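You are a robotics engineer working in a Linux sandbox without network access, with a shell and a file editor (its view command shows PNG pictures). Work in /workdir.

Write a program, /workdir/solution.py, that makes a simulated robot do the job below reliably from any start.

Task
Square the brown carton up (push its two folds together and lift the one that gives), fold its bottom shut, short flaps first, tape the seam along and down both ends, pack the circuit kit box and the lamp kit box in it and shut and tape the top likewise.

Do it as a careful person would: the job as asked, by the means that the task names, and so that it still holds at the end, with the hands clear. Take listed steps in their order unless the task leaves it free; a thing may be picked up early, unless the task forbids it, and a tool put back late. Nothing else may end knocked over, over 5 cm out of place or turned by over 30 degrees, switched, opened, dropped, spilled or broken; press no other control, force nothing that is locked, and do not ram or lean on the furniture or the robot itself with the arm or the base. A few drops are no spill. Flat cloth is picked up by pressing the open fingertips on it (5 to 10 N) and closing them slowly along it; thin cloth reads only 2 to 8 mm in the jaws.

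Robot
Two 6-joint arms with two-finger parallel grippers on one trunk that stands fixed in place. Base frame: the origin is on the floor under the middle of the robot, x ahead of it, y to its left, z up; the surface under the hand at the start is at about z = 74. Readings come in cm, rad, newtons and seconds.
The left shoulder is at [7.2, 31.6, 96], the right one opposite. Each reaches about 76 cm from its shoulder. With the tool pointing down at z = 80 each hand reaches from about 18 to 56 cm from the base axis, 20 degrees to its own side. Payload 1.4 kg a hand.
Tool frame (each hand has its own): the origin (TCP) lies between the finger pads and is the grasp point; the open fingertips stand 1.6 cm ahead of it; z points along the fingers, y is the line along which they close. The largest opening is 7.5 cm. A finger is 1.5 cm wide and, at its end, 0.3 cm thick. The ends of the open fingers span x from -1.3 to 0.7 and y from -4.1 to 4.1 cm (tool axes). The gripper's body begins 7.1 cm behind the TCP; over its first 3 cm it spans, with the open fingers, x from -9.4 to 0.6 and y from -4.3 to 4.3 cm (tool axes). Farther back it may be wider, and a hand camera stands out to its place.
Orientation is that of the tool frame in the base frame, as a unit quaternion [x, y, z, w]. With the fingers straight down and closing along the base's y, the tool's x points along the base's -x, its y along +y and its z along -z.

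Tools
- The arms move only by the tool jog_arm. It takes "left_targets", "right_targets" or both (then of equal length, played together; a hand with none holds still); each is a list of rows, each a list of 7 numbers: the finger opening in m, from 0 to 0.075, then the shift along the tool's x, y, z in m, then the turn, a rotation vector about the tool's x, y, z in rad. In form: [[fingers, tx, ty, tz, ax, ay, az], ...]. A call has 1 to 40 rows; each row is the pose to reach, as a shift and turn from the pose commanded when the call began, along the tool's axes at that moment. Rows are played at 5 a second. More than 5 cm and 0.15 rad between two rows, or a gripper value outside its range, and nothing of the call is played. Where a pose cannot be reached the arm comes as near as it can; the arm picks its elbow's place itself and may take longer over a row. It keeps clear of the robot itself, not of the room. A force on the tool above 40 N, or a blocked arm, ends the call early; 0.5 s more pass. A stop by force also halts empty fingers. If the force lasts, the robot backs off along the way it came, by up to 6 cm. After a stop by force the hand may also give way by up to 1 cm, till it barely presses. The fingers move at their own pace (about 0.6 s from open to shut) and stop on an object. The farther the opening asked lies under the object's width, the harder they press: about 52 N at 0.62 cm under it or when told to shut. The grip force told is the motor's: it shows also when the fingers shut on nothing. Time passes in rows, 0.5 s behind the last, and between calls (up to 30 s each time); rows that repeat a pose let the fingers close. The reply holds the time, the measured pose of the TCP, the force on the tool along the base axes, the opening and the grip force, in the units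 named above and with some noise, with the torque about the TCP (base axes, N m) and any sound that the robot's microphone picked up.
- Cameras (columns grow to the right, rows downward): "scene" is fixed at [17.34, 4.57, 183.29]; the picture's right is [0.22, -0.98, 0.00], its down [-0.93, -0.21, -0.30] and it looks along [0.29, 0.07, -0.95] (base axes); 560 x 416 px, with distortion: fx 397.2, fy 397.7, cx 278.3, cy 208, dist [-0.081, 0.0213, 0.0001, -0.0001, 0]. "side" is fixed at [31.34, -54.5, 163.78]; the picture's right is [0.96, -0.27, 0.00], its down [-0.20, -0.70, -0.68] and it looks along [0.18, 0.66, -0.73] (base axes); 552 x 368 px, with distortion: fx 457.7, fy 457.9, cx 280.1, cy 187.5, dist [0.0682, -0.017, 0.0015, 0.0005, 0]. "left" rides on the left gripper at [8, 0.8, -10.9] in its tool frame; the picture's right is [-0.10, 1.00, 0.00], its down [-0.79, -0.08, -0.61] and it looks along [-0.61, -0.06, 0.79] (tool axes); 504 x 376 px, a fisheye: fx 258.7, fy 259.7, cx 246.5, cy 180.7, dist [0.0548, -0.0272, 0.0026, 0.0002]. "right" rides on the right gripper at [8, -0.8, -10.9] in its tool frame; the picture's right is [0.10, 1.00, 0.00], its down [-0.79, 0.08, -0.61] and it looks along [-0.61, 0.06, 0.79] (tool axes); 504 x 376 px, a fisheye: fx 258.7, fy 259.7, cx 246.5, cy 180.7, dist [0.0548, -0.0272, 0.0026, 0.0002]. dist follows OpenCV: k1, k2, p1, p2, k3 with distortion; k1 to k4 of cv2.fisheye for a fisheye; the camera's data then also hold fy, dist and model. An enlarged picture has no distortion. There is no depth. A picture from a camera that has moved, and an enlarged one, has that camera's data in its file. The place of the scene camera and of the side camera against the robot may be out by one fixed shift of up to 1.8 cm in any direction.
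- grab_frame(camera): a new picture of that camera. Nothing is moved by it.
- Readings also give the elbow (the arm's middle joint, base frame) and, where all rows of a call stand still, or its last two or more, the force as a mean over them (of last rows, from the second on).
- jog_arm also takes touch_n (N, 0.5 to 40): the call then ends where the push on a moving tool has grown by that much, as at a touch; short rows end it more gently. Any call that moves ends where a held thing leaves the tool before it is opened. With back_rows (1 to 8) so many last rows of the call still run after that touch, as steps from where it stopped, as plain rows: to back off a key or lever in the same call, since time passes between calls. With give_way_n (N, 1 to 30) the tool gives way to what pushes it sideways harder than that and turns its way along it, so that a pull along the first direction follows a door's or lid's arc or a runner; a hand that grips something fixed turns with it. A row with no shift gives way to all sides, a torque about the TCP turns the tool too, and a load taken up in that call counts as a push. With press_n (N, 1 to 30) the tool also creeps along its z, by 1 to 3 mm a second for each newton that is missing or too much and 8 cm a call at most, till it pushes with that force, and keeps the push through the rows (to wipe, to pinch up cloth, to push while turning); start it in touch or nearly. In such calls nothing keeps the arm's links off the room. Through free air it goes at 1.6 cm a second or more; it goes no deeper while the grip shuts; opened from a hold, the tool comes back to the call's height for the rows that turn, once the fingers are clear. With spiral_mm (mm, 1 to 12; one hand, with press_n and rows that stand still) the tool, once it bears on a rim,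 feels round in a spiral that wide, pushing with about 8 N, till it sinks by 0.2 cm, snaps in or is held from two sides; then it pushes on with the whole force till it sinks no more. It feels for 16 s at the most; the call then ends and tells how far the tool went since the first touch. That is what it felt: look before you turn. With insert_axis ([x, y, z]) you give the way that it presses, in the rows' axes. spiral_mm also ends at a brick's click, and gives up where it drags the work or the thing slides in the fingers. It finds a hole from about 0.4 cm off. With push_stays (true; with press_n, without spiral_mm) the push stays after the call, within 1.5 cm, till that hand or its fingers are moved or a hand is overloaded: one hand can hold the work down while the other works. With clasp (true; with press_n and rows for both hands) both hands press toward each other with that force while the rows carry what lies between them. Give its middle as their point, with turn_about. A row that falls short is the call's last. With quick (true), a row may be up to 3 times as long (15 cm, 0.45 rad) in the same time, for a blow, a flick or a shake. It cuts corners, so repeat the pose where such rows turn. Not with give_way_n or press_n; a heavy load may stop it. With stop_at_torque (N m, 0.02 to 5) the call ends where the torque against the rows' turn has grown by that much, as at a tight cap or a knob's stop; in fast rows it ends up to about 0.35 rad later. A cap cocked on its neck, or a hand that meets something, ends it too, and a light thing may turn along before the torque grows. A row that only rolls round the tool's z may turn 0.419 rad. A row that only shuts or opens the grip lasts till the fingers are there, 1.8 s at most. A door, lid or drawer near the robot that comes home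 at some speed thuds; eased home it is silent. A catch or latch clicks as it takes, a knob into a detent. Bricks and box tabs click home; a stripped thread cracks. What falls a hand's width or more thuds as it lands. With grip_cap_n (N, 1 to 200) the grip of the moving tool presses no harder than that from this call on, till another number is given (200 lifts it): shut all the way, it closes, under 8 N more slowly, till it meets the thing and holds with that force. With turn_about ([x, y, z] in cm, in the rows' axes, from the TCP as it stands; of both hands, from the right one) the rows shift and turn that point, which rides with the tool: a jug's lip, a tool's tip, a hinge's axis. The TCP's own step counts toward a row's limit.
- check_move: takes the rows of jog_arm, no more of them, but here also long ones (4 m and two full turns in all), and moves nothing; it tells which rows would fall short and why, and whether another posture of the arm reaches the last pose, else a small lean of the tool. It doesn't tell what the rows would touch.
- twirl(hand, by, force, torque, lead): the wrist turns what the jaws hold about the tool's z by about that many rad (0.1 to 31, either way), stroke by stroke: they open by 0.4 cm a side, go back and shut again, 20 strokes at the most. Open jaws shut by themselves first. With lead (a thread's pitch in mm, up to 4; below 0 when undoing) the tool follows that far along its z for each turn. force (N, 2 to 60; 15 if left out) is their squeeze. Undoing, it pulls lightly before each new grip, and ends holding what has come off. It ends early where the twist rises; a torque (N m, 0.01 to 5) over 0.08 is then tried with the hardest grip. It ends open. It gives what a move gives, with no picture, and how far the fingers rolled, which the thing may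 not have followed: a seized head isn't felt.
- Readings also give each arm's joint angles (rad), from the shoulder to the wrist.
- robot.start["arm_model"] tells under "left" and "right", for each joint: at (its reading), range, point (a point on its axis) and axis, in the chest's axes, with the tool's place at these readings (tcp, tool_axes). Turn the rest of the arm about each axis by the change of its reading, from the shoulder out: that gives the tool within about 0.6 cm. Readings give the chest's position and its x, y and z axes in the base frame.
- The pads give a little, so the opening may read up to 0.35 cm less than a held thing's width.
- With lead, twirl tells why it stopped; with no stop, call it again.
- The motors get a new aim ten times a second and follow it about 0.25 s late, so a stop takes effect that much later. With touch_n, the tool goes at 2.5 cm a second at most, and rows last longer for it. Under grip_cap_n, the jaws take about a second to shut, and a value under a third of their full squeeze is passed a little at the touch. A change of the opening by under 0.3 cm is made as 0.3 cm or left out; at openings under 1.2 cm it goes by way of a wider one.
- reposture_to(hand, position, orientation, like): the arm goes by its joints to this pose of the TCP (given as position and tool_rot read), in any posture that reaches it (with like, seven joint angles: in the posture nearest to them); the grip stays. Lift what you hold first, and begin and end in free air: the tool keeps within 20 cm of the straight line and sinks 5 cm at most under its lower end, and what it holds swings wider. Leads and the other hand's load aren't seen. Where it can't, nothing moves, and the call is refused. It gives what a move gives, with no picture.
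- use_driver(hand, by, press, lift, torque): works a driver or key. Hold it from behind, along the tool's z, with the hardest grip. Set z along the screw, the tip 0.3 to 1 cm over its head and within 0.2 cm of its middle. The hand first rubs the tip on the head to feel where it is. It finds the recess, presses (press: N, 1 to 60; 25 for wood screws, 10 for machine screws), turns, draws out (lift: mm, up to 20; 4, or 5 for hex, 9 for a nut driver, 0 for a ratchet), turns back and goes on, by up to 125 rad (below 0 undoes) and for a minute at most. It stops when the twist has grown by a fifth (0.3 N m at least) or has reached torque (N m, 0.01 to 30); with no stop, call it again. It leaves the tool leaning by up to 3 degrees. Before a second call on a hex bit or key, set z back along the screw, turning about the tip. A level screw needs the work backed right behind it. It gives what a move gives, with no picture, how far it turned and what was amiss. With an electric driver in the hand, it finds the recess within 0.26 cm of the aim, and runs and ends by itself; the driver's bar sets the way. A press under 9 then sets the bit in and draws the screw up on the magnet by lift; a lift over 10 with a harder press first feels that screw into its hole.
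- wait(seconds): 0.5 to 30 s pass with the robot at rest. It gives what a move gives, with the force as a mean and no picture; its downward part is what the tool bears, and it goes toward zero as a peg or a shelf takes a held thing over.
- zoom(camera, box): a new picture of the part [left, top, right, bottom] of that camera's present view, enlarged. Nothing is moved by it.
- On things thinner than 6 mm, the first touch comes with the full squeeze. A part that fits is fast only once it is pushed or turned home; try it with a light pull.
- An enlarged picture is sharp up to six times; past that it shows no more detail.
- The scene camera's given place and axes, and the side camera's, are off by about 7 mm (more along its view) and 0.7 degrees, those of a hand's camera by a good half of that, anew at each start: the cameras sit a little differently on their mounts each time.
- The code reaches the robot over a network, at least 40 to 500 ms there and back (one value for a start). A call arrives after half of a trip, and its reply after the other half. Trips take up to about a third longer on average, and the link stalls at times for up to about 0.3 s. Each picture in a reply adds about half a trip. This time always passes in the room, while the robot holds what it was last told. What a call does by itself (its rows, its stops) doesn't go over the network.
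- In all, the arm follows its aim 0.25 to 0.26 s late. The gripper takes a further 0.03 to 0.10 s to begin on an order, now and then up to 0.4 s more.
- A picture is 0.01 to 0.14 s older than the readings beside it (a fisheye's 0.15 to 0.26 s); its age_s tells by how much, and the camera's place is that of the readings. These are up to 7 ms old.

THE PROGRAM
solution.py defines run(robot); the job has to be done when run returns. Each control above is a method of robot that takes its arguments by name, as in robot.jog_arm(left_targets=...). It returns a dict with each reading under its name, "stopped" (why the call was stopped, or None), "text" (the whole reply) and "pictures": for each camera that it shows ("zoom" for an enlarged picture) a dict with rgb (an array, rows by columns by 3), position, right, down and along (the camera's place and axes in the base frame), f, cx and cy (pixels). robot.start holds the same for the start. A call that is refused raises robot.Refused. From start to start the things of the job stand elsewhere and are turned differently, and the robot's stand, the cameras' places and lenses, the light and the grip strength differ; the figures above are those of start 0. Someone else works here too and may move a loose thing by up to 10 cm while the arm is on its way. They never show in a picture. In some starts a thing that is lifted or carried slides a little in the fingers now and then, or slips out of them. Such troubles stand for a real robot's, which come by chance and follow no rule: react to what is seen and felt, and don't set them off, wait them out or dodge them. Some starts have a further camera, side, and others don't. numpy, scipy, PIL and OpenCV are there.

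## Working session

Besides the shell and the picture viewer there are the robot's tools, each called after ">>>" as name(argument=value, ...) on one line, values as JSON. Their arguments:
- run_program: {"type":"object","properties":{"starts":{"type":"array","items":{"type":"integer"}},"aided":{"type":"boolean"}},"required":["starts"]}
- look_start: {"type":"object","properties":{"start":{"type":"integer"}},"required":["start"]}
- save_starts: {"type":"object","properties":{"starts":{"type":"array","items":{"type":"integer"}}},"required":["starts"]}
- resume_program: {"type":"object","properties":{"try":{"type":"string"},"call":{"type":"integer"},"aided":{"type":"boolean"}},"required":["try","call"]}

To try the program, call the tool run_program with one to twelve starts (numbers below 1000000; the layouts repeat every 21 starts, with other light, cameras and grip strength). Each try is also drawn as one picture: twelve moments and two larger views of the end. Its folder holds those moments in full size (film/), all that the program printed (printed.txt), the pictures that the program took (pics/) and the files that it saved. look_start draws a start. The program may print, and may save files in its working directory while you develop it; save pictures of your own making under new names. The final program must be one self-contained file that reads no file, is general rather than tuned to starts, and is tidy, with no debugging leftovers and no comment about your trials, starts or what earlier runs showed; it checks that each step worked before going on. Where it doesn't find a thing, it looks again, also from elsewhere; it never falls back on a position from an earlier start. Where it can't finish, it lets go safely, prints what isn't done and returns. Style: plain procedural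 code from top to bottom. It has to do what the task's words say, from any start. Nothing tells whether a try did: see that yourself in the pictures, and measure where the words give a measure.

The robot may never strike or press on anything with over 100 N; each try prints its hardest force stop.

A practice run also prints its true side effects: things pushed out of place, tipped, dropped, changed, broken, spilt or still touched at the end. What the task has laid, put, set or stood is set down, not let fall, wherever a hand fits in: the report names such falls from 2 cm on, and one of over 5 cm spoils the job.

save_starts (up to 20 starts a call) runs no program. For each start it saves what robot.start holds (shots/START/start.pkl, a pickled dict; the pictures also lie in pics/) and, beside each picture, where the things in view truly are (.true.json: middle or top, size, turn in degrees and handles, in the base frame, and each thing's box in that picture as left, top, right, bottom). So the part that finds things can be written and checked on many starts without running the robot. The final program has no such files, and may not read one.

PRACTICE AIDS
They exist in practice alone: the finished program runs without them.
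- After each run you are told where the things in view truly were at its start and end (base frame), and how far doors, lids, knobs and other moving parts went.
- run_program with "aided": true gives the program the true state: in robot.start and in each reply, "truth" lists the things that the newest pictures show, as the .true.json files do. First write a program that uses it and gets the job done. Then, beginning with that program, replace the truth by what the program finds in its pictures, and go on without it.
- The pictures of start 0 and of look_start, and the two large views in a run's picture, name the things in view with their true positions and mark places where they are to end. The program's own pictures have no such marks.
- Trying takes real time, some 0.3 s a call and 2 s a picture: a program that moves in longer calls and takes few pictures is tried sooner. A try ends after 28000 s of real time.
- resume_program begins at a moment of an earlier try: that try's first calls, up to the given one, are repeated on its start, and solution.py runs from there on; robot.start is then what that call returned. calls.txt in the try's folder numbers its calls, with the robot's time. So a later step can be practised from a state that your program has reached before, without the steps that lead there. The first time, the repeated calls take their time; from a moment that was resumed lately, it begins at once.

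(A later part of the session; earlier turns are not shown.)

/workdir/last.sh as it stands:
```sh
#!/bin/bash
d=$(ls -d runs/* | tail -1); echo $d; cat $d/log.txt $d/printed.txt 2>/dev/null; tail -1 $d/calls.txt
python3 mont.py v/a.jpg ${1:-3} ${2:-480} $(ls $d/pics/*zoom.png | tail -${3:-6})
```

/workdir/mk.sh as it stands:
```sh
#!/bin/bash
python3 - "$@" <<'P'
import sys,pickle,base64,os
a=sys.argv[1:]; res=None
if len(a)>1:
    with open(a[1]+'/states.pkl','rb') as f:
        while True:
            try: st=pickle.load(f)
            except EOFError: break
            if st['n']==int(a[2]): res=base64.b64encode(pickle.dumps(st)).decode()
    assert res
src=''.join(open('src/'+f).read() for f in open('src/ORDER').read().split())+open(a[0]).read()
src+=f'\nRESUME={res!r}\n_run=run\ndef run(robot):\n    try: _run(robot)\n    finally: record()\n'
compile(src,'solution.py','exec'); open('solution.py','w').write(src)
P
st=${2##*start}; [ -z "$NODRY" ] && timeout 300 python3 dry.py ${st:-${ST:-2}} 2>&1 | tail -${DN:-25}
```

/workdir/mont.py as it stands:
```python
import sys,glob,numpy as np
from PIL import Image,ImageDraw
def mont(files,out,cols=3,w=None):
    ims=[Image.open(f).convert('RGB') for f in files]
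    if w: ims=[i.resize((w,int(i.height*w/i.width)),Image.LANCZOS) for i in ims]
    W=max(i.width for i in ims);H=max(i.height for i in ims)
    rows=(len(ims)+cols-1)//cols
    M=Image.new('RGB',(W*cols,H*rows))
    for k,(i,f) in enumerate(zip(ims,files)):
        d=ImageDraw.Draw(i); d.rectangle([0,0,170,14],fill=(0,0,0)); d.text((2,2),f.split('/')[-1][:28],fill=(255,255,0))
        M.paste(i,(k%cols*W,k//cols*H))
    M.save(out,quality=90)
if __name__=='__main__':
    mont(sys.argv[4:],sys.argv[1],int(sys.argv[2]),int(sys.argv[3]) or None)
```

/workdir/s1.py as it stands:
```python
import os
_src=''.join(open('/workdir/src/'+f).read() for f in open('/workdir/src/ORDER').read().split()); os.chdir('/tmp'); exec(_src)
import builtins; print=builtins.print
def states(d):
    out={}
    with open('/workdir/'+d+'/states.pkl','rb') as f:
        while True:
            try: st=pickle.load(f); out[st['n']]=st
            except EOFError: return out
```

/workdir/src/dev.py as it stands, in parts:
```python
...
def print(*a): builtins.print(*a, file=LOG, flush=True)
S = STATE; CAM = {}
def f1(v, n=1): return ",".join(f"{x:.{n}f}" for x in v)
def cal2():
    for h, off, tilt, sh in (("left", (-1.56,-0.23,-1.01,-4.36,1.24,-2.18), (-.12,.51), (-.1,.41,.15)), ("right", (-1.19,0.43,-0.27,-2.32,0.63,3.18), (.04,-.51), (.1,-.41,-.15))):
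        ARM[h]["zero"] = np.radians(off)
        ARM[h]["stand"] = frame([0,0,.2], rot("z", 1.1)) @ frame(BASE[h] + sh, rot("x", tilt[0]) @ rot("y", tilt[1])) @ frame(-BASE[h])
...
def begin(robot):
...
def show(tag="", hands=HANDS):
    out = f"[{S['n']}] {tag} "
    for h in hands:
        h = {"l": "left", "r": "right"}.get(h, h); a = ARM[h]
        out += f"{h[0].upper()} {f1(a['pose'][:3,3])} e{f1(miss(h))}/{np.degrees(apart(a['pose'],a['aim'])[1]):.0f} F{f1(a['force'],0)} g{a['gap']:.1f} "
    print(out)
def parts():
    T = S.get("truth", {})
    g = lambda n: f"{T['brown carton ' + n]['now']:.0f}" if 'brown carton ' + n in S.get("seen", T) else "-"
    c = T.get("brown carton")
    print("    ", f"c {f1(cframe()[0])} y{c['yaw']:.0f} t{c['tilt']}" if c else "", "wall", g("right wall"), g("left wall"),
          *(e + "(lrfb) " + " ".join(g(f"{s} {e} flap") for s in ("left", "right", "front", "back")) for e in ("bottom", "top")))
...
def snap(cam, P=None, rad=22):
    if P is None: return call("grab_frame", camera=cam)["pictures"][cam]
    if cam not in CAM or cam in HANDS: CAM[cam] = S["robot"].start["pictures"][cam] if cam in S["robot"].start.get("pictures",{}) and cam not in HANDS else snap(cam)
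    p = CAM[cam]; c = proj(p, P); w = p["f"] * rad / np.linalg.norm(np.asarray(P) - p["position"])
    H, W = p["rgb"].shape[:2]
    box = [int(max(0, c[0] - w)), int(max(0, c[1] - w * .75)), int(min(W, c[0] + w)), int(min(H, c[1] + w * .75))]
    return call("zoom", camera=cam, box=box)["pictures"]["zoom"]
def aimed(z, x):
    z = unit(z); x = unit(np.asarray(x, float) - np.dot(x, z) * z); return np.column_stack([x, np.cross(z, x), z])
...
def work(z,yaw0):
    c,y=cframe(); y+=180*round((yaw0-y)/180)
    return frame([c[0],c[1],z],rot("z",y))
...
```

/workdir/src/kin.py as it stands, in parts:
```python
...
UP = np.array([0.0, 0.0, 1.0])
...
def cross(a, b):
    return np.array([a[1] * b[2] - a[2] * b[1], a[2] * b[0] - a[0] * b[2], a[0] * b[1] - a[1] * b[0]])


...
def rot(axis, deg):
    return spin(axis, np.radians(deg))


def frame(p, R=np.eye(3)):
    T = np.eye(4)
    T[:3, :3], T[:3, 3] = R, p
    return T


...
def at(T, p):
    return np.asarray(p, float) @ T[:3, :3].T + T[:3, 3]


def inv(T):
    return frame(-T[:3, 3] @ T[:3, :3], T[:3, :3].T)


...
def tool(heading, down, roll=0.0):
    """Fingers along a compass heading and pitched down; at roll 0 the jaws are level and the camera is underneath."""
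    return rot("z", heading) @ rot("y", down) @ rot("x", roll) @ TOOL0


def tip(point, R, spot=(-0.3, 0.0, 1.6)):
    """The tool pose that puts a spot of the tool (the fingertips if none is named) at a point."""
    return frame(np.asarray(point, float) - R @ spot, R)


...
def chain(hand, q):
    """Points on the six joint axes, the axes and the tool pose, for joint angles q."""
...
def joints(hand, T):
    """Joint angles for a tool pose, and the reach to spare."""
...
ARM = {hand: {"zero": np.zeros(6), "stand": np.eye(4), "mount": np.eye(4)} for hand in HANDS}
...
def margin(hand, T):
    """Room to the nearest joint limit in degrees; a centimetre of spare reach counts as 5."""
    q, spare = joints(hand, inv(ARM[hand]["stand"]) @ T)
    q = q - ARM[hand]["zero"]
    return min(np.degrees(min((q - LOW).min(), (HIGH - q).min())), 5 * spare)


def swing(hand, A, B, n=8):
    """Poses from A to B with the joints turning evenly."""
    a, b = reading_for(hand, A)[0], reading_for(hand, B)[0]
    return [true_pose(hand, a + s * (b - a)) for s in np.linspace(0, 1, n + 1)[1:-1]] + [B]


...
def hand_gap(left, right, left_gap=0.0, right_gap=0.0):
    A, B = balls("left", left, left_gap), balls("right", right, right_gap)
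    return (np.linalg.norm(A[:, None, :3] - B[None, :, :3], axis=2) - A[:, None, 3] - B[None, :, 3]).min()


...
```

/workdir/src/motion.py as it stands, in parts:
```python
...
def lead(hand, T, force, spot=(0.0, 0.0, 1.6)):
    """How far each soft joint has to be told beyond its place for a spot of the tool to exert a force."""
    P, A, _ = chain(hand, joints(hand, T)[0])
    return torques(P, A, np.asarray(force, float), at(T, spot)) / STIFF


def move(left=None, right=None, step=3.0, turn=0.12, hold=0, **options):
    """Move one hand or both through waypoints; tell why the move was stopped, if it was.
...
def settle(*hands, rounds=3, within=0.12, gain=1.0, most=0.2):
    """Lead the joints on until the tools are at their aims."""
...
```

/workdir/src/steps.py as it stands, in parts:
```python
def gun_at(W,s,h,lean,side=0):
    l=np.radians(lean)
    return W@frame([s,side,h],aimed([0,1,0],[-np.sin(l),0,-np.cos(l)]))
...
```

View /workdir/v/a.jpg

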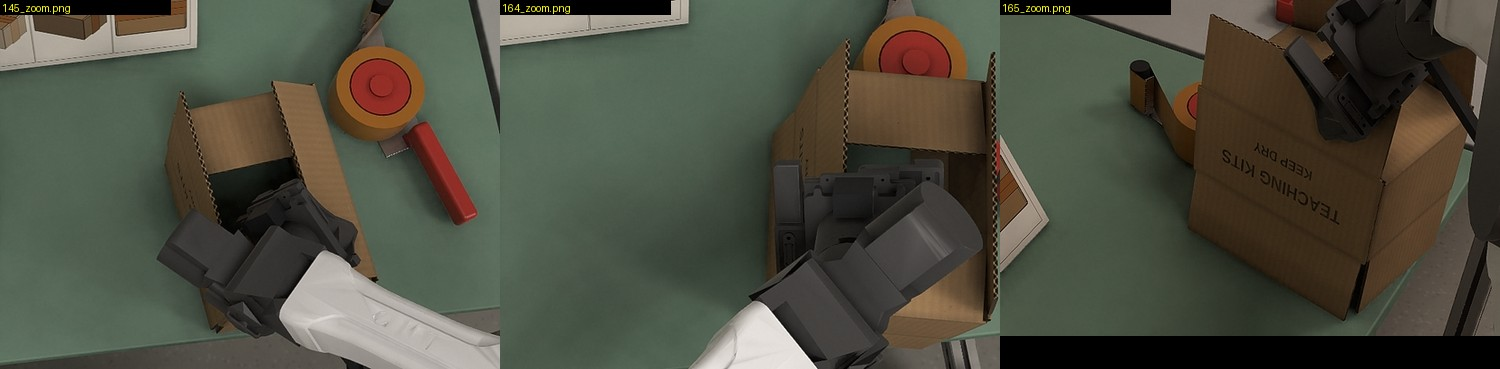

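```bash
cd /workdir && cat old/e13.py; cat runs/023_start2/log.txt; cat old/e14.py old/e15.py; cat runs/024_start2/log.txt runs/025_start2/log.txt; grep -l "flap" shots/2/pics/*.json | head -2; python3 -c "
import json
for t in json.load(open('shots/2/pics/000_scene.true.json'))['things']: print(t)" | head -8
```

```text
def run(robot):
    begin(robot); snap('scene'); S['truth']['brown carton'].update(centre=[44.2,-.6,74.2],yaw=-101); C=carton()@frame([0,0,7.65]); u,v=C[:3,0],C[:3,1]; parts()
    move(left=frame([35,32,103],tool(-20,60)),right=frame([*S['cmd']['right'][:2,3],100],S['cmd']['right'][:3,:3]))
    G=frame([0,-9,7.65],tool(120,0,-90))
    P=C@frame([0,-9,7.65],rot([1,0,0],-20)@tool(120,0,-90)); back=frame(-v*6+UP*.8)@P
    move(right=[frame([32,-12,102],tool(15,35,-60)),frame(UP*6)@back,back],grip={'right':4},hold=2); show('before','r')
    move(right=P,step=1.5,hold=1); move(right=frame(UP*2)@P,grip={'right':1.5},step=.7,hold=1); parts()
    move(right=frame(UP*6)@P,grip={'right':0},step=1,hold=2); show('pinch','r'); parts()
    D=frame([40,-3,74+12.55],rot(UP,-90)@rot([1,0,0],-90)); C=S['cmd']['right']@inv(G)
    way=[frame(UP*(4*np.sin(np.pi*s)**.5+1.5*s))@blend(C,D,s)@G for s in np.linspace(0.05,1,12)]
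    report('turn','right',way)
    move(right=way[:6],hold=1); parts(); move(right=way[6:],hold=2); show('turned','r'); parts(); snap('side',[42,0,86],28)
    move(right=D@G,step=.5,hold=2); show('down','r'); parts()
    move(grip={'right':3},hold=2); move(right=shift('right',[-2,-3,7])); snap('scene',[42,0,90],26); parts()
    C=carton(); c=np.array(S['truth']['brown carton back wall']['centre'])/2+C[:3,3]/2; u=C[:3,0]
    if c[2]<85: c=D[:3,3]; u=D[:3,0]
    c[2]=86.55; print(c,u)
    def P(h,a,r=6):
        n=-u if h=='right' else u; a=np.radians(a)
        return tip(c-n*11+UP*5.05+r*(UP*np.cos(a)+n*np.sin(a))+.5*(UP*np.sin(a)-n*np.cos(a)),aim(n*.5-UP*.866,x=-UP))
    for h in HANDS: report('fold',h,[P(h,a) for a in (-20,45,90,135)])
    move(**{h:[frame(UP*6)@P(h,-20),P(h,-20)] for h in HANDS},grip={h:0 for h in HANDS})
    for top in (45,90,110,135):
        move(**{h:[P(h,a) for a in np.linspace(0,top,12)] for h in HANDS},hold=2); show(f'to {top}'); parts()
        if top==90: snap('side',c+UP*5,24)
        move(**{h:[P(h,a) for a in np.linspace(top,-5,10)] for h in HANDS},hold=2); parts()
    call('wait',seconds=10); parts()
    snap('scene',c+UP*5,24); snap('side',c+UP*5,24)
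     c 44.2,-0.6,74.2 y-101 t0 wall 91 91 bottom(lrfb) 0 -0 0 0 top(lrfb) 0 -0 - 0
[77] before R 29.6,2.2,89.7 e0.1,-0.0,-0.6 F-0,-0,2 g4.0 
     c 42.6,-0.2,75.0 y-102 t5 wall 90 90 bottom(lrfb) 0 -0 0 -1 top(lrfb) 0 -0 - 0
[80] pinch R 35.5,0.9,94.7 e0.1,-0.2,-0.8 F1,0,-5 g0.2 
     c 39.8,1.2,77.4 y-104 t15 wall 88 88 bottom(lrfb) 0 -0 0 -4 top(lrfb) 0 0 - 0
turn r margin 8 clear 11.5
     c 34.5,0.8,85.6 y-99 t54 wall 88 88 bottom(lrfb) 0 -0 0 0 top(lrfb) 0 0 - 0
[82] turned R 48.0,-3.0,96.6 e0.4,0.0,-0.5 F-5,-2,-2 g0.2 
     c 32.7,-1.0,87.0 y-94 t88 wall 88 88 bottom(lrfb) 0 -0 0 -0 top(lrfb) 0 0 - 0
[84] down R 48.0,-2.6,95.6 e0.3,0.4,0.1 F7,0,10 g0.2 
     c 32.4,-0.4,86.6 y-93 t90 wall 88 88 bottom(lrfb) 0 -0 0 1 top(lrfb) 0 0 1 0
!! [85] right margin 1.5 clear 22.6 [ 26.  41.  38.  87.  27. -60.]
     c 32.4,-0.4,86.6 y-93 t90 wall 88 88 bottom(lrfb) 0 -0 0 1 top(lrfb) 0 0 1 0
[40.05 -1.1  86.55] [-0.05 -1.    0.  ]
fold l margin 18 clear 13.6
fold r margin 22 clear 13.6
!! [87] left margin 2.9 clear 19.0 [-19.  22.  64.  85. -29.  72.]
[89] to 45 L 40.4,8.1,97.7 e-0.1,1.1,0.2 F-0,4,4 g0.0 R 39.3,-10.2,96.9 e-0.3,-0.9,-0.6 F2,-3,5 g0.0 
     c 32.4,-0.4,86.6 y-93 t90 wall 88 88 bottom(lrfb) 34 36 0 1 top(lrfb) 0 0 1 0
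     c 32.8,-0.3,86.6 y-92 t90 wall 86 86 bottom(lrfb) 15 16 0 1 top(lrfb) 0 0 0 2
[91] to 90 L 40.1,5.3,93.7 e-0.2,0.4,0.4 F-0,2,5 g0.0 R 39.6,-7.4,93.1 e-0.2,-0.3,-0.3 F-0,-4,5 g0.0 
     c 32.8,-0.4,86.6 y-92 t90 wall 87 87 bottom(lrfb) 78 87 -1 -2 top(lrfb) 0 0 -0 2
     c 33.2,-0.5,86.6 y-92 t90 wall 87 87 bottom(lrfb) 40 45 -1 -2 top(lrfb) 0 0 -0 2
[94] to 110 L 40.2,5.1,92.0 e-0.2,-0.1,0.7 F-1,0,5 g0.0 R 40.1,-7.1,91.2 e0.3,0.2,-0.1 F-1,1,4 g0.0 
     c 33.2,-0.5,86.6 y-92 t90 wall 88 88 bottom(lrfb) 95 106 -1 -2 top(lrfb) 0 0 -0 2
     c 33.4,-0.6,86.6 y-93 t90 wall 88 88 bottom(lrfb) 49 56 -1 -2 top(lrfb) 0 0 -0 2
[96] to 135 L 40.6,6.0,89.4 e0.2,-0.4,0.5 F1,-2,4 g0.0 R 40.1,-8.0,88.8 e0.4,0.6,-0.2 F-3,1,4 g0.0 
     c 33.4,-0.5,86.6 y-93 t90 wall 88 88 bottom(lrfb) 120 131 -1 -2 top(lrfb) 0 0 -0 2
     c 33.4,-0.6,86.6 y-93 t90 wall 88 88 bottom(lrfb) 63 69 -1 -1 top(lrfb) 0 0 -0 2
     c 33.4,-0.6,86.6 y-93 t90 wall 88 88 bottom(lrfb) 63 69 -1 -1 top(lrfb) 0 0 -0 2
def run(robot):
    begin(robot); snap('scene'); S['truth']['brown carton'].update(centre=[33.4,-.6,86.6],yaw=-93); S['truth']['brown carton back wall'].update(centre=[48.7,-1.9,86.6])
    W=work(92.3,270); G=frame([0,7.65,3.3],tool(180,55))
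    P=W@G; a=frame(W[:3,:3]@[2,0,6])
    move(left=[shift('left',[0,2,4]),frame([40,20,103],tool(-50,40))],right=[frame(a[:3,3]+[-5,-2,0])@P,a@P],grip={'right':3}); move(right=P,hold=1); move(grip={'right':0},hold=3); show('pinch','r')
    W2=frame([47,-10,92.3],rot(UP,190))
    move(right=[frame(UP*1.5)@blend(W,W2,s)@G for s in np.linspace(0,1,6)],hold=1); move(right=W2@G,hold=2); move(grip={'right':3},hold=2)
    move(right=frame(W2[:3,:3]@[2,0,6])@W2@G); snap('scene',[47,-8,90],26); parts()
    W=work(92.3,190)
    if abs(W[1,3]+10)>4: W=W2
    S['mem']['W']=W; print(W[:3,3])
    RL,RR=tool(-70,18),tool(60,50)
    def P(a): return dict(left=flap_tip(W,-1,a,6,0,RL),right=flap_tip(W,1,a,5,-2.5,RR))
    move(**{h:[frame(UP*5)@P(-25)[h],P(-25)[h]] for h in HANDS},grip={'left':0,'right':0},hold=1)
    for top in (30,60,80,90):
        move(**ways([P(a) for a in np.linspace(top-10 if top>60 else top-30,top,5)]),step=.7,hold=2); show(f'to {top}'); parts()
    snap('scene',W[:3,3],22); snap('side',W[:3,3],22)
    move(right=flap_tip(W,1,90,5,-8,RR),step=1.5); move(left=flap_tip(W,-1,90,10,0,RL,.6),step=1); move(left=flap_tip(W,-1,90,10,0,RL,-1.5),step=.5,hold=2); show('held'); parts()
    move(right=shift('right',[0,-6,8]),hold=2); show('alone'); parts(); snap('scene',W[:3,3],22); snap('side',W[:3,3],22); snap('right')
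def run(robot):
    begin(robot); snap('scene'); W2=frame([47,-10,92.3],rot(UP,190))
    W=work(92.3,190)
    if abs(W[1,3]+10)>4: W=W2
    S['mem']['W']=W; print(W[:3,3])
    RL,RR=tool(-70,18),tool(60,50)
    def P(a): return dict(left=flap_tip(W,-1,a,3.5+max(a,0)/45,0,RL),right=flap_tip(W,1,a,4+max(a,0)/90,-1,RR))
    move(**{h:[frame(UP*6)@P(-40)[h],P(-40)[h]] for h in HANDS},grip={'left':0,'right':0},hold=1)
    for top in (30,60,80,90):
        move(**ways([P(a) for a in np.linspace(top-10 if top>60 else top-30,top,5)]),step=.7,hold=2); show(f'to {top}'); parts()
    snap('scene',W[:3,3],22); snap('side',W[:3,3],22)
    move(right=flap_tip(W,1,90,5,-8,RR),step=1.5); move(left=flap_tip(W,-1,90,10,0,RL,.6),step=1); move(left=flap_tip(W,-1,90,10,0,RL,-1.5),step=.5,hold=2); show('held'); parts()
    move(right=shift('right',[0,-6,8]),hold=2); show('alone'); parts(); snap('scene',W[:3,3],22); snap('side',W[:3,3],22); snap('right')
!! [101] right margin 1.2 clear 21.4 [ 26.  51.  25.  86.  30. -56.]
[104] pinch R 48.7,-2.0,94.9 e-0.0,-0.3,-0.7 F0,-2,1 g0.2 
     c 46.9,-2.0,86.6 y-171 t90 wall 88 88 bottom(lrfb) 63 69 -1 -2 top(lrfb) 0 0 1 -0
[47.85 -9.6  92.3 ]
[111] to 30 L 46.5,-3.0,98.6 e-0.1,0.4,0.2 F-6,4,1 g0.0 R 51.0,-15.1,97.6 e0.2,0.1,-0.6 F8,-0,2 g0.0 
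     c 45.9,0.7,86.6 y-168 t90 wall 88 88 bottom(lrfb) 63 69 -1 1 top(lrfb) 0 0 1 -0
[112] to 60 L 46.9,-5.3,96.6 e-0.1,0.5,0.2 F-5,4,0 g0.0 R 50.7,-13.2,96.1 e0.2,-0.0,-0.4 F2,0,2 g0.0 
     c 45.2,2.6,86.6 y-166 t90 wall 88 88 bottom(lrfb) 62 69 -1 2 top(lrfb) 0 0 2 -0
[113] to 80 L 47.1,-6.3,94.9 e-0.0,0.2,0.4 F-0,1,3 g0.0 R 50.6,-12.5,94.7 e0.1,-0.0,-0.2 F1,-2,3 g0.0 
     c 44.8,3.5,86.6 y-165 t90 wall 88 88 bottom(lrfb) 62 69 -1 2 top(lrfb) 0 0 2 -0
[114] to 90 L 47.1,-6.4,94.0 e-0.0,0.3,0.5 F0,0,2 g0.0 R 50.5,-12.4,93.8 e0.1,-0.0,-0.3 F-0,-2,4 g0.0 
     c 44.7,3.9,86.6 y-165 t90 wall 88 88 bottom(lrfb) 62 69 -1 2 top(lrfb) 0 0 2 -0
[119] held L 48.0,-10.8,93.4 e0.3,-0.1,1.9 F-4,4,10 g0.0 R 56.7,-11.9,93.8 e0.8,-0.4,-0.3 F-4,-4,0 g0.0 
     c 43.9,0.6,86.6 y-157 t90 wall 90 90 bottom(lrfb) 63 69 5 6 top(lrfb) 0 0 -1 2
[120] alone L 48.1,-10.8,93.5 e0.3,-0.1,1.9 F-3,3,9 g0.0 R 56.1,-17.5,101.9 e0.2,-0.0,-0.2 F-11,-1,-5 g0.0 
     c 43.9,0.5,86.6 y-157 t90 wall 90 90 bottom(lrfb) 63 69 5 1 top(lrfb) 0 0 -1 2
[47.85 -9.6  92.3 ]
[112] to 30 L 46.5,-1.7,96.9 e0.0,0.9,0.1 F-8,13,1 g0.0 R 51.0,-17.9,97.0 e1.6,-2.2,-0.6 F7,-10,1 g0.0 
     c 47.2,-2.7,86.6 y-168 t90 wall 90 90 bottom(lrfb) 63 69 5 6 top(lrfb) 0 0 0 -0
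[113] to 60 L 47.2,-3.7,96.7 e0.4,1.0,0.8 F-13,24,8 g0.0 R 53.5,-18.6,96.8 e4.4,-4.9,0.5 F10,-22,8 g0.0 
     c 47.8,-4.4,86.6 y-160 t90 wall 90 90 bottom(lrfb) 63 69 6 7 top(lrfb) 0 0 -2 2
[114] to 80 L 47.9,-5.1,96.4 e0.9,0.8,2.0 F-16,29,12 g0.0 R 55.1,-19.0,96.6 e6.2,-6.2,1.7 F11,-29,10 g0.0 
     c 48.2,-5.6,86.6 y-154 t90 wall 90 90 bottom(lrfb) 63 69 6 7 top(lrfb) 0 0 -4 4
[115] to 90 L 48.2,-5.6,96.2 e1.2,0.6,2.8 F-12,27,15 g0.0 R 55.8,-19.2,96.4 e6.8,-6.6,2.4 F11,-31,16 g0.0 
     c 48.4,-6.1,86.6 y-152 t90 wall 90 90 bottom(lrfb) 64 69 6 7 top(lrfb) 0 0 -5 6
[120] held L 45.8,-11.7,93.4 e-1.9,-1.0,1.8 F-12,5,11 g0.0 R 62.0,-12.9,97.0 e6.1,-1.4,2.9 F10,-7,10 g0.0 
     c 45.0,-9.3,86.6 y-101 t90 wall 90 90 bottom(lrfb) 64 69 6 7 top(lrfb) 1 0 -2 4
[121] alone L 46.5,-10.9,92.0 e-1.2,-0.2,0.4 F-4,1,2 g0.0 R 57.9,-17.6,102.7 e2.1,-0.2,0.6 F-5,-0,-3 g0.0 
     c 49.7,-10.6,86.6 y-120 t71 wall 90 90 bottom(lrfb) 64 69 5 6 top(lrfb) 1 2 -0 1
shots/2/pics/000_left.true.json
shots/2/pics/000_right.true.json
{'name': 'brown carton', 'centre': [48.0, 4.7, 74.2], 'size': [22.0, 10.1, 0.4], 'yaw': -104.0, 'tilt': 0, 'foot_top_z': [74.0, 74.3]}
{'name': 'circuit kit box', 'centre': [49.1, 32.3, 77.2], 'size': [16.0, 4.8, 6.5], 'yaw': 18.0, 'tilt': 0, 'foot_top_z': [74.0, 80.5], 'box': [166, 173, 207, 238]}
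{'name': 'brown carton inside', 'top': [43.6, 5.8, 81.8], 'size': [20.8, 13.8], 'yaw': -104.0}
{'name': 'lamp kit box', 'centre': [45.8, 46.6, 77.2], 'size': [16.0, 4.8, 6.5], 'yaw': -130.0, 'tilt': 0, 'foot_top_z': [74.0, 80.5], 'box': [102, 196, 167, 248]}
{'name': 'red tape gun', 'centre': [54.0, -29.7, 76.9], 'size': [30.7, 12.5, 5.8], 'yaw': 16.0, 'tilt': 0, 'foot_top_z': [74.0, 79.8], 'handles': [[45.5, -33.9, 76.9]], 'box': [378, 107, 444, 213]}
{'name': 'brown carton right bottom flap', 'centre': [35.2, -11.1, 74.4], 'handles': [[32.9, -8.1, 74.4]], 'moves': 'turns', 'axis': [0.24, 0.97, -0.03], 'pivot': [38.9, -12.1, 74.4], 'now': -0.0, 'shut_open': [90.0, 0.0]}
{'name': 'brown carton right wall', 'centre': [43.4, -13.2, 74.4], 'moves': 'turns', 'axis': [-0.97, 0.24, 0.0], 'pivot': [45.3, -5.9, 74.3], 'now': 2.0, 'shut_open': [90.0, 0.0]}
{'name': 'brown carton back bottom flap', 'centre': [35.7, -7.6, 75.1], 'handles': [[31.9, -10.4, 75.1]], 'moves': 'turns', 'axis': [-0.24, -0.97, 0.0], 'pivot': [39.4, -8.6, 75.1], 'now': 0.0, 'shut_open': [90.0, 0.0], 'box': [298, 220, 380, 258]}
```

```bash
cd /workdir
cat > e27.py <<'P'
def run(robot):
    begin(robot); W=frame([43,-9,91.8],rot("z",189))
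    def A(W,s,h,b,g,x0): return (W@tip([s,7.45-x0,h],rot("x",b)@tool(180,60),np.array([.6,g/2+.15,1.6])),g)
    move(right=A(W,6,0,54,0,.3),turn=.04,hold=2); settle('right'); show('more','r'); parts()
    move(right=[A(W,6,h,b,g,x) for h,b,g,x in ((0,40,0,.3),(.2,28,0,.3),(.3,26,3,1.2),(5,26,3.5,3.5),(9,26,3.5,5.5))],step=1.5,turn=.08,hold=1); show('out','r'); parts()
    W=work(91.8,189); print(W[:3,3])
    def K(s,y,h): return tip(at(W,[s,y,h]),tool(-75,10,-90))
    def P(a,r=5.5,s=3):
        a=np.radians(a); return (tip(at(W,[s,7.6-r*np.sin(a)+.6*np.cos(a),.2+r*np.cos(a)+.6*np.sin(a)]),tool(60,45)),0)
    move(left=[K(3,-14,0),K(3,-10,-2.5)],right=[(frame(UP*5)@P(0)[0],0),P(0)]); move(left=K(3,-7.6,-2.5),right=P(15),step=1,hold=1); show('start'); parts()
    for a in (25,35,45,55,70,90):
        move(right=P(a),step=.7,hold=1); show(f'a{a}'); parts()
    settle('right',rounds=2); show('down'); parts(); snap('scene',W[:3,3],22)
P
./mk.sh e27.py runs/037_start2 109
```

```text
dry ok, calls to 120
```

>>> resume_program(try="runs/037_start2", call=109, aided=true)

```text
start 2: the program ran to its end; ended at 238 s after 16 calls; force stops 0; side effects: carton is still touched; carton back bottom is still touched; picture: runs/038_start2/film.png
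truly, at the start (base frame, cm): brown carton middle [48.0, 4.7, 74.2], turned -104.0 degrees; circuit kit box middle [49.1, 32.3, 77.2], turned 18.0 degrees; brown carton inside top [43.6, 5.8, 81.8], turned -104.0 degrees; lamp kit box middle [45.8, 46.6, 77.2], turned -130.0 degrees; red tape gun middle [54.0, -29.7, 76.9], turned 16.0 degrees; brown carton right bottom flap middle [35.2, -11.1, 74.4], turned to -0.0 degrees (shut 90.0, open 0.0); brown carton right wall middle [43.4, -13.2, 74.4], turned to 2.0 degrees (shut 90.0, open 0.0); brown carton back bottom flap middle [35.7, -7.6, 75.1], turned to 0.0 degrees (shut 90.0, open 0.0); brown carton back wall middle [44.3, -9.8, 75.1], turned to 178.0 degrees (shut 90.0, open 0.0); brown carton back top flap middle [52.9, -12.0, 75.1], turned to 0.0 degrees (shut 90.0, open 0.0); scrap tray middle [56.5, -63.0, 75.5], turned -90.0 degrees
truly, at the end (base frame, cm): brown carton middle [41.1, -2.3, 86.6], turned -171.0 degrees; circuit kit box middle [49.1, 32.3, 77.2], turned 18.0 degrees; brown carton inside top [42.3, -9.9, 91.1], turned -171.0 degrees; lamp kit box middle [45.8, 46.6, 77.2], turned -130.0 degrees; brown carton right bottom flap middle [34.8, -11.3, 91.3], turned to 89.6 degrees (shut 90.0, open 0.0); brown carton back bottom flap middle [42.4, -13.8, 92.0], turned to 85.9 degrees (shut 90.0, open 0.0); brown carton front bottom flap middle [41.1, -2.2, 95.5], turned to -1.4 degrees (shut 90.0, open 0.0); brown carton right wall middle [31.0, -11.7, 86.6], turned to 87.7 degrees (shut 90.0, open 0.0); brown carton back wall middle [43.0, -17.6, 86.6], turned to 92.3 degrees (shut 90.0, open 0.0); brown carton left bottom flap middle [49.3, -8.6, 91.4], turned to 89.3 degrees (shut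 90.0, open 0.0); brown carton front top flap middle [41.1, -2.4, 77.8], turned to 0.9 degrees (shut 90.0, open 0.0); brown carton right top flap middle [31.0, -11.7, 78.2], turned to 0.0 degrees (shut 90.0, open 0.0); brown carton back top flap middle [43.0, -17.5, 77.8], turned to 0.4 degrees (shut 90.0, open 0.0); brown carton left wall middle [53.1, -8.1, 86.6], turned to 87.7 degrees (shut 90.0, open 0.0); brown carton left top flap middle [53.1, -8.1, 78.2], turned to 0.0 degrees (shut 90.0, open 0.0); red tape gun middle [54.0, -30.1, 76.9], turned 17.0 degrees
truly, parts that move: brown carton right bottom flap turns from 90 (shut) to 0 (open) degrees: -0 at the start, -0 to 95.2 on the way, 89.6 at the end; brown carton right wall turns from 90 (shut) to 0 (open) degrees: 2 at the start, 2 to 88.8 on the way, 87.7 at the end; brown carton back bottom flap turns from 90 (shut) to 0 (open) degrees: 0 at the start, -1.4 to 89.1 on the way, 85.9 at the end; brown carton back wall turns from 90 (shut) to 0 (open) degrees: 178 at the start, 91.2 to 178 on the way, 92.3 at the end; brown carton back top flap turns from 90 (shut) to 0 (open) degrees: 0 at the start, 0 to 1.8 on the way, 0.4 at the end; brown carton left bottom flap turns from 90 (shut) to 0 (open) degrees: 62.9 at the start, 62.9 to 89.6 on the way, 89.3 at the end; brown carton left wall turns from 90 (shut) to 0 (open) degrees: 88.1 at the start, 87.4 to 88.8 on the way, 87.7 at the end; brown carton front bottom flap turns from 90 (shut) to 0 (open) degrees: -1.1 at the start, -2.2 to -0.1 on the way, -1.4 at the end
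```

```bash
cd /workdir && ./last.sh 3 500 3
```

```text
runs/038_start2
[113] more R 37.9,-15.9,93.1 e0.1,-0.1,0.2/1 F2,-0,14 g0.2 
     c 41.8,-10.0,86.7 y-172 t90 wall 88 88 bottom(lrfb) 86 88 -2 54 top(lrfb) 0 0 2 0
[114] out R 37.5,-12.6,102.7 e0.3,0.3,-0.4/1 F-3,-5,-3 g3.5 
     c 41.9,-10.0,86.6 y-172 t90 wall 88 88 bottom(lrfb) 80 87 -1 27 top(lrfb) 0 0 1 0
[ 41.85 -10.    91.8 ]
[116] start L 36.9,-1.3,89.9 e-0.2,0.2,0.4/1 F-2,2,4 g0.0 R 39.2,-18.1,97.9 e0.0,0.1,-0.5/1 F4,-1,2 g0.0 
     c 41.9,-10.0,86.6 y-172 t90 wall 88 88 bottom(lrfb) 80 87 -1 27 top(lrfb) 0 0 1 0
[117] a25 L 36.9,-1.3,89.9 e-0.2,0.2,0.4/1 F-3,2,3 g0.0 R 39.1,-17.1,97.7 e0.0,0.2,-0.4/1 F3,-1,1 g0.0 
     c 41.9,-10.0,86.6 y-172 t90 wall 88 88 bottom(lrfb) 80 87 -1 27 top(lrfb) 0 0 1 0
[118] a35 L 37.0,-1.3,89.9 e-0.2,0.2,0.3/1 F-3,3,4 g0.0 R 39.1,-16.7,97.5 e0.2,-0.2,-0.3/1 F3,-4,3 g0.0 
     c 42.0,-10.0,86.6 y-171 t90 wall 88 88 bottom(lrfb) 81 88 -1 29 top(lrfb) 0 0 1 0
[119] a45 L 37.0,-1.3,89.9 e-0.1,0.2,0.3/1 F-3,3,4 g0.0 R 39.0,-15.9,96.9 e0.2,-0.2,-0.3/1 F-1,-4,4 g0.0 
     c 42.0,-10.0,86.6 y-171 t90 wall 87 87 bottom(lrfb) 83 88 -1 39 top(lrfb) 0 0 1 0
[120] a55 L 37.0,-1.3,89.9 e-0.1,0.2,0.3/1 F-2,3,3 g0.0 R 38.8,-15.2,96.3 e0.1,-0.2,-0.2/1 F-1,-4,6 g0.0 
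     c 42.0,-10.0,86.6 y-171 t90 wall 87 87 bottom(lrfb) 85 89 -1 49 top(lrfb) 0 0 1 0
[121] a70 L 37.0,-1.3,89.9 e-0.1,0.2,0.3/1 F-2,4,4 g0.0 R 38.7,-14.5,95.2 e0.1,-0.3,-0.2/1 F-1,-5,8 g0.0 
     c 42.0,-10.0,86.6 y-171 t90 wall 87 87 bottom(lrfb) 87 89 -1 65 top(lrfb) 0 0 1 0
[122] a90 L 37.0,-1.3,89.9 e-0.1,0.2,0.3/1 F-2,3,2 g0.0 R 38.7,-13.9,93.3 e0.2,-0.2,-0.2/1 F-1,-4,6 g0.0 
     c 42.0,-10.0,86.6 y-171 t90 wall 88 88 bottom(lrfb) 90 90 -1 89 top(lrfb) 0 0 1 0
[124] down L 37.0,-1.3,89.9 e-0.1,0.2,0.3/1 F-2,3,2 g0.0 R 38.8,-13.6,93.7 e0.3,0.0,0.1/1 F4,-2,5 g0.0 
     c 42.0,-10.0,86.6 y-171 t90 wall 88 88 bottom(lrfb) 89 90 -1 86 top(lrfb) 0 0 1 0
125 237.3 s zoom
```

```bash
cd /workdir
cat > /tmp/t.py <<'P'
exec(open('/workdir/s1.py').read()); cal2()
W=frame([42,-10,91.8],rot("z",189))
for s in (4,6,8):
  for hd in (180,170,160,150):
    for p in (40,50,60):
        T=W@tip([s,0,.5],tool(hd,p),np.array([.6,0,1.6])); T2=frame(UP*8)@T
        L=lead('left',T,[0,0,-17]); D=chain('left',joints('left',T)[0]+L)[2]
        gp=[round(hand_gap(T,gun_at(W,sr,1.7,l)@Q,5,2.2),1) for sr,l in ((-6,25),(-2,25),(0,25),(2,20))]
        print(s,hd,p,round(margin('left',T)),round(margin('left',T2)),np.degrees(joints('left',T)[0]).round(),'lead',np.degrees(L).round(),(D[:3,3]-T[:3,3]).round(1),gp)
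P
python3 /tmp/t.py
```

```text
4 180 40 21 3 [-63.  42.  64.  54.  47. -63.] lead [ 0.  1.  1.  1. -6.  0.] [-1.8 -0.1 -2.4] [np.float64(6.3), np.float64(3.2), np.float64(2.0), np.float64(2.0)]
4 180 50 11 -8 [-60.  46.  52.  65.  37. -63.] lead [ 0.  1.  1.  1. -5. -0.] [-1.6 -0.  -1.9] [np.float64(3.0), np.float64(0.4), np.float64(-1.3), np.float64(-1.4)]
4 180 60 1 -18 [-57.  54.  35.  78.  27. -62.] lead [ 0.  1.  1.  1. -3.  0.] [-1.1  0.1 -1.5] [np.float64(0.1), np.float64(-2.9), np.float64(-3.9), np.float64(-3.4)]
4 170 40 36 17 [-62.  35.  77.  39.  42. -49.] lead [ 0.  1.  1.  2. -5.  0.] [-1.7  0.2 -2.4] [np.float64(6.5), np.float64(3.5), np.float64(1.8), np.float64(2.0)]
4 170 50 22 2 [-59.  40.  64.  52.  33. -51.] lead [ 0.  1.  1.  2. -4.  0.] [-1.5  0.3 -2. ] [np.float64(3.2), np.float64(0.1), np.float64(-1.5), np.float64(-1.3)]
4 170 60 8 -12 [-56.  48.  47.  67.  24. -51.] lead [ 0.  1.  1.  1. -3. -0.] [-1.1  0.3 -1.6] [np.float64(0.3), np.float64(-2.8), np.float64(-3.1), np.float64(-3.3)]
4 160 40 47 28 [-61.  29.  86.  27.  36. -37.] lead [ 0.  1.  1.  3. -4.  0.] [-1.7  0.6 -2.5] [np.float64(6.4), np.float64(3.4), np.float64(1.5), np.float64(1.5)]
4 160 50 30 10 [-58.  35.  72.  43.  28. -40.] lead [ 0.  1.  1.  2. -3. -0.] [-1.5  0.6 -2. ] [np.float64(3.6), np.float64(0.1), np.float64(-1.9), np.float64(-1.9)]
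4 160 60 13 -6 [-55.  44.  54.  59.  20. -40.] lead [ 0.  1.  1.  2. -2.  0.] [-1.1  0.5 -1.6] [np.float64(0.1), np.float64(-2.9), np.float64(-3.2), np.float64(-3.5)]
4 150 40 57 37 [-59.  26.  93.  18.  28. -27.] lead [ 0.  1.  1.  3. -3.  0.] [-1.6  0.9 -2.5] [np.float64(6.1), np.float64(3.3), np.float64(1.5), np.float64(1.2)]
4 150 50 37 17 [-57.  32.  78.  36.  22. -29.] lead [ 0.  1.  1.  3. -3. -0.] [-1.4  0.9 -2.1] [np.float64(3.6), np.float64(-0.2), np.float64(-1.9), np.float64(-2.1)]
4 150 60 18 -2 [-55.  41.  60.  54.  16. -30.] lead [ 0.  1.  1.  2. -2. -0.] [-1.1  0.7 -1.7] [np.float64(0.0), np.float64(-3.5), np.float64(-3.2), np.float64(-2.9)]
6 180 40 23 4 [-65.  41.  65.  56.  48. -67.] lead [ 0.  1.  1.  1. -7. -0.] [-1.8 -0.1 -2.3] [np.float64(7.7), np.float64(4.9), np.float64(3.4), np.float64(3.8)]
6 180 50 14 -10 [-62.  45.  55.  65.  37. -66.] lead [ 0.  1.  1.  1. -5.  0.] [-1.6  0.  -1.9] [np.float64(4.9), np.float64(1.7), np.float64(0.5), np.float64(0.6)]
6 180 60 4 -15 [-59.  51.  41.  76.  28. -65.] lead [ 0.  1.  1.  1. -3.  0.] [-1.1  0.1 -1.5] [np.float64(1.6), np.float64(-0.8), np.float64(-2.7), np.float64(-2.8)]
6 170 40 37 18 [-65.  34.  78.  40.  43. -52.] lead [ 0.  1.  1.  2. -6. -0.] [-1.7  0.2 -2.4] [np.float64(8.1), np.float64(5.0), np.float64(3.6), np.float64(3.8)]
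6 170 50 24 4 [-61.  38.  66.  53.  34. -54.] lead [ 0.  1.  1.  2. -4.  0.] [-1.5  0.3 -1.9] [np.float64(5.0), np.float64(1.9), np.float64(0.3), np.float64(0.5)]
6 170 60 11 -9 [-58.  45.  51.  66.  25. -53.] lead [ 0.  1.  1.  1. -3.  0.] [-1.1  0.3 -1.5] [np.float64(1.7), np.float64(-1.2), np.float64(-2.6), np.float64(-2.6)]
6 160 40 50 30 [-63.  28.  88.  28.  37. -40.] lead [ 0.  1.  1.  3. -5. -0.] [-1.7  0.6 -2.4] [np.float64(7.7), np.float64(5.3), np.float64(3.6), np.float64(3.5)]
6 160 50 33 13 [-60.  34.  75.  43.  29. -42.] lead [ 0.  1.  1.  2. -4.  0.] [-1.5  0.6 -2. ] [np.float64(5.2), np.float64(1.9), np.float64(0.2), np.float64(0.2)]
6 160 60 17 -5 [-58.  42.  58.  58.  21. -43.] lead [ 0.  1.  1.  2. -2.  0.] [-1.1  0.5 -1.6] [np.float64(1.9), np.float64(-1.5), np.float64(-2.8), np.float64(-2.7)]
6 150 40 59 39 [-62.  24.  95.  19.  30. -29.] lead [ 0.  1.  1.  3. -3.  0.] [-1.6  0.9 -2.5] [np.float64(7.3), np.float64(5.1), np.float64(3.4), np.float64(3.2)]
6 150 50 40 20 [-59.  30.  81.  36.  23. -31.] lead [ 0.  1.  1.  3. -3. -0.] [-1.4  0.9 -2.1] [np.float64(5.5), np.float64(1.8), np.float64(-0.1), np.float64(-0.2)]
6 150 60 21 1 [-57.  39.  64.  53.  17. -32.] lead [ 0.  1.  1.  2. -2.  0.] [-1.1  0.7 -1.6] [np.float64(2.0), np.float64(-1.5), np.float64(-3.3), np.float64(-3.5)]
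8 180 40 23 3 [-68.  41.  65.  59.  48. -70.] lead [ 0.  1.  1.  1. -7.  0.] [-1.8 -0.1 -2.3] [np.float64(9.2), np.float64(6.3), np.float64(5.0), np.float64(5.2)]
8 180 50 15 -12 [-64.  44.  57.  66.  38. -69.] lead [ 0.  1.  1.  1. -5.  0.] [-1.6  0.  -1.8] [np.float64(6.9), np.float64(3.4), np.float64(1.9), np.float64(2.4)]
8 180 60 7 -14 [-61.  49.  45.  75.  28. -67.] lead [ 0.  1.  1.  1. -3.  0.] [-1.1  0.1 -1.4] [np.float64(3.5), np.float64(0.4), np.float64(-0.6), np.float64(-0.8)]
8 170 40 38 19 [-67.  33.  79.  42.  44. -55.] lead [ 0.  1.  1.  2. -6.  0.] [-1.8  0.2 -2.3] [np.float64(9.5), np.float64(6.6), np.float64(5.2), np.float64(5.4)]
8 170 50 26 6 [-64.  37.  68.  54.  35. -56.] lead [ 0.  1.  1.  2. -5. -0.] [-1.5  0.3 -1.9] [np.float64(6.9), np.float64(3.5), np.float64(2.1), np.float64(2.4)]
8 170 60 14 -10 [-60.  43.  55.  66.  26. -56.] lead [ 0.  1.  1.  1. -3. -0.] [-1.1  0.3 -1.5] [np.float64(3.5), np.float64(0.5), np.float64(-1.0), np.float64(-0.8)]
8 160 40 50 31 [-66.  27.  89.  29.  39. -42.] lead [ 0.  1.  1.  3. -5.  0.] [-1.7  0.6 -2.4] [np.float64(9.1), np.float64(6.4), np.float64(5.3), np.float64(5.4)]
8 160 50 35 15 [-63.  32.  77.  44.  30. -44.] lead [ 0.  1.  1.  2. -4.  0.] [-1.5  0.6 -1.9] [np.float64(7.0), np.float64(3.8), np.float64(2.1), np.float64(2.2)]
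8 160 60 19 -6 [-60.  40.  62.  58.  22. -45.] lead [ 0.  1.  1.  1. -2.  0.] [-1.1  0.5 -1.6] [np.float64(3.6), np.float64(0.5), np.float64(-1.3), np.float64(-1.2)]
8 150 40 57 41 [-64.  23.  96.  20.  32. -31.] lead [ 0.  1.  1.  3. -4. -0.] [-1.6  0.9 -2.4] [np.float64(8.6), np.float64(6.1), np.float64(5.1), np.float64(5.2)]
8 150 50 43 22 [-62.  29.  83.  36.  25. -33.] lead [ 0.  1.  1.  3. -3.  0.] [-1.4  0.9 -2. ] [np.float64(6.9), np.float64(3.8), np.float64(2.0), np.float64(1.8)]
8 150 60 24 4 [-59.  37.  67.  52.  18. -34.] lead [ 0.  1.  1.  2. -2. -0.] [-1.1  0.7 -1.6] [np.float64(3.6), np.float64(0.3), np.float64(-1.4), np.float64(-1.4)]
```

```bash
cd /workdir && cat > src/steps.py <<'P'
SIDE = {"left": -1, "right": 1}
def gun_at(W,s,h,lean,side=0):
    l=np.radians(lean)
    return W@frame([s,side,h],aimed([0,1,0],[-np.sin(l),0,-np.cos(l)]))
def gun_grasp(p,flip=0,along=-19.5): return frame([along,3.6,0],tool(0,p,180*flip))
def on_flap(W,hand,a,r=5.5,s=3):
    a=np.radians(a); k=SIDE[hand]
    return tip(at(W,[s,k*(7.6-r*np.sin(a)+.6*np.cos(a)),.2+r*np.cos(a)+.6*np.sin(a)]),tool(60,45) if k>0 else tool(-60,35))
def on_wall(W,hand,out,h=-2.5,s=3):
    return tip(at(W,[s,SIDE[hand]*(7.6+out),h]),tool(58,22,60) if hand=='right' else tool(-75,10,-90))
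def across(W,h,g,s=7,f=0):
    T=W@tip([s,0,h],tool(165,40),(.6,0,1.6)); return T,g,lead('left',T,[0,0,-f])
Q=gun_grasp(55)
def gun_way(G,push=(0,0,0)):
    T=G@Q; return T,None,lead('right',T,UP*4.4,at(inv(Q),[-11.5,4.5,0]))+lead('right',T,push,at(inv(Q),[0,0,0]))
def take_gun():
    g=S['truth']['red tape gun']; G=frame(g['centre'],rot("z",g['yaw']))@frame([14.15,-5.2,0]); S['mem']['gun']=G
    P=G@Q
    move(right=[(frame(UP*12)@P,5),frame(UP*4)@P]); move(right=P,step=1,hold=2); settle('right')
    move(right=(P,0,None),hold=4); show('grip','r')
    move(right=gun_way(frame(UP*10)@G),step=1.5,hold=2); show('lifted','r'); trims('right'); print(ARM['right']['torque'])
def trims(h):
    a=ARM[h]; P,A,T=chain(h,a['q']); tau=np.array([x@(a['torque']+np.cross(T[:3,3]-p,a['force'])/100) for p,x in zip(P,A)])
    print('      dq',f1(np.degrees(a['q']-joints(h,a['sent'])[0])),'trim',f1(np.degrees(a['trim'])),'tau',f1(tau,2))
def gun_true(W):
    g=S['truth']['red tape gun']; c,h=(at(inv(W),p) for p in (g['centre'],g['handles'][0]))
    d=h-c; l=np.degrees(np.arctan2(d[0],d[2]))-9.8; G=gun_at(np.eye(4),0,0,l)
    r=c-at(G,[-14.15,5.2,0]); r[1]=c[1]-d[1]*14.15/9.3
    m=inv(W)@ARM['right']['pose']@inv(Q)
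    return f'roller true {f1(r)} l{l:.0f} read {f1(m[:3,3])} l{np.degrees(np.arctan2(-m[0,0],-m[2,0])):.0f}'
P
cat > e28.py <<'P'
def run(robot):
    begin(robot); W=work(91.8,189); S['mem']['W']=W
    up=lambda T,h: frame(UP*h)@T
    move(right=[on_flap(W,'right',60),on_flap(W,'right',25,7),on_wall(W,'right',4,4),on_wall(W,'right',2.5),on_wall(W,'right',0)],left=[on_wall(W,'left',4),on_flap(W,'left',-30),on_flap(W,'left',-15)],hold=1); show('block'); parts()
    move(left=[on_flap(W,'left',a) for a in range(0,91,15)],step=1,hold=1); show('B down'); parts(); trims('left')
    move(left=[on_flap(W,'left',a) for a in (70,50,30)]+[across(W,9,7.5),across(W,6,7.5)],right=[on_wall(W,'right',0)]*3+[on_wall(W,'right',4),on_wall(W,'right',10,6)],hold=1); show('over'); parts()
    W=work(91.8,189); S['mem']['W']=W; settle('left')
    move(left=[across(W,3.8,7.5),across(W,2.2,5.6,f=8),across(W,.5,4.8,f=14)],step=.8,hold=2); show('landed','l'); parts(); trims('left')
    settle('left'); show('held','l'); parts(); trims('left'); snap('scene',W[:3,3],18)
    take_gun()
    W=work(92.3,189); S['mem']['W']=W
    move(right=[gun_way(T@inv(Q)) for T in swing('right',ARM['right']['aim'],gun_at(W,-15,4,40,8)@Q)]+[gun_way(gun_at(W,-15,0,34)),gun_way(gun_at(W,-14.5,-2,25))],hold=2); show('ready'); trims('right')
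    snap('scene',at(W,[-10,0,6]),22); print(gun_true(W)); parts(); snap('side',at(W,[-12,0,0]),12); snap('right')
P
./mk.sh e28.py runs/038_start2 125
```

```text
dry ok, calls to 139
```

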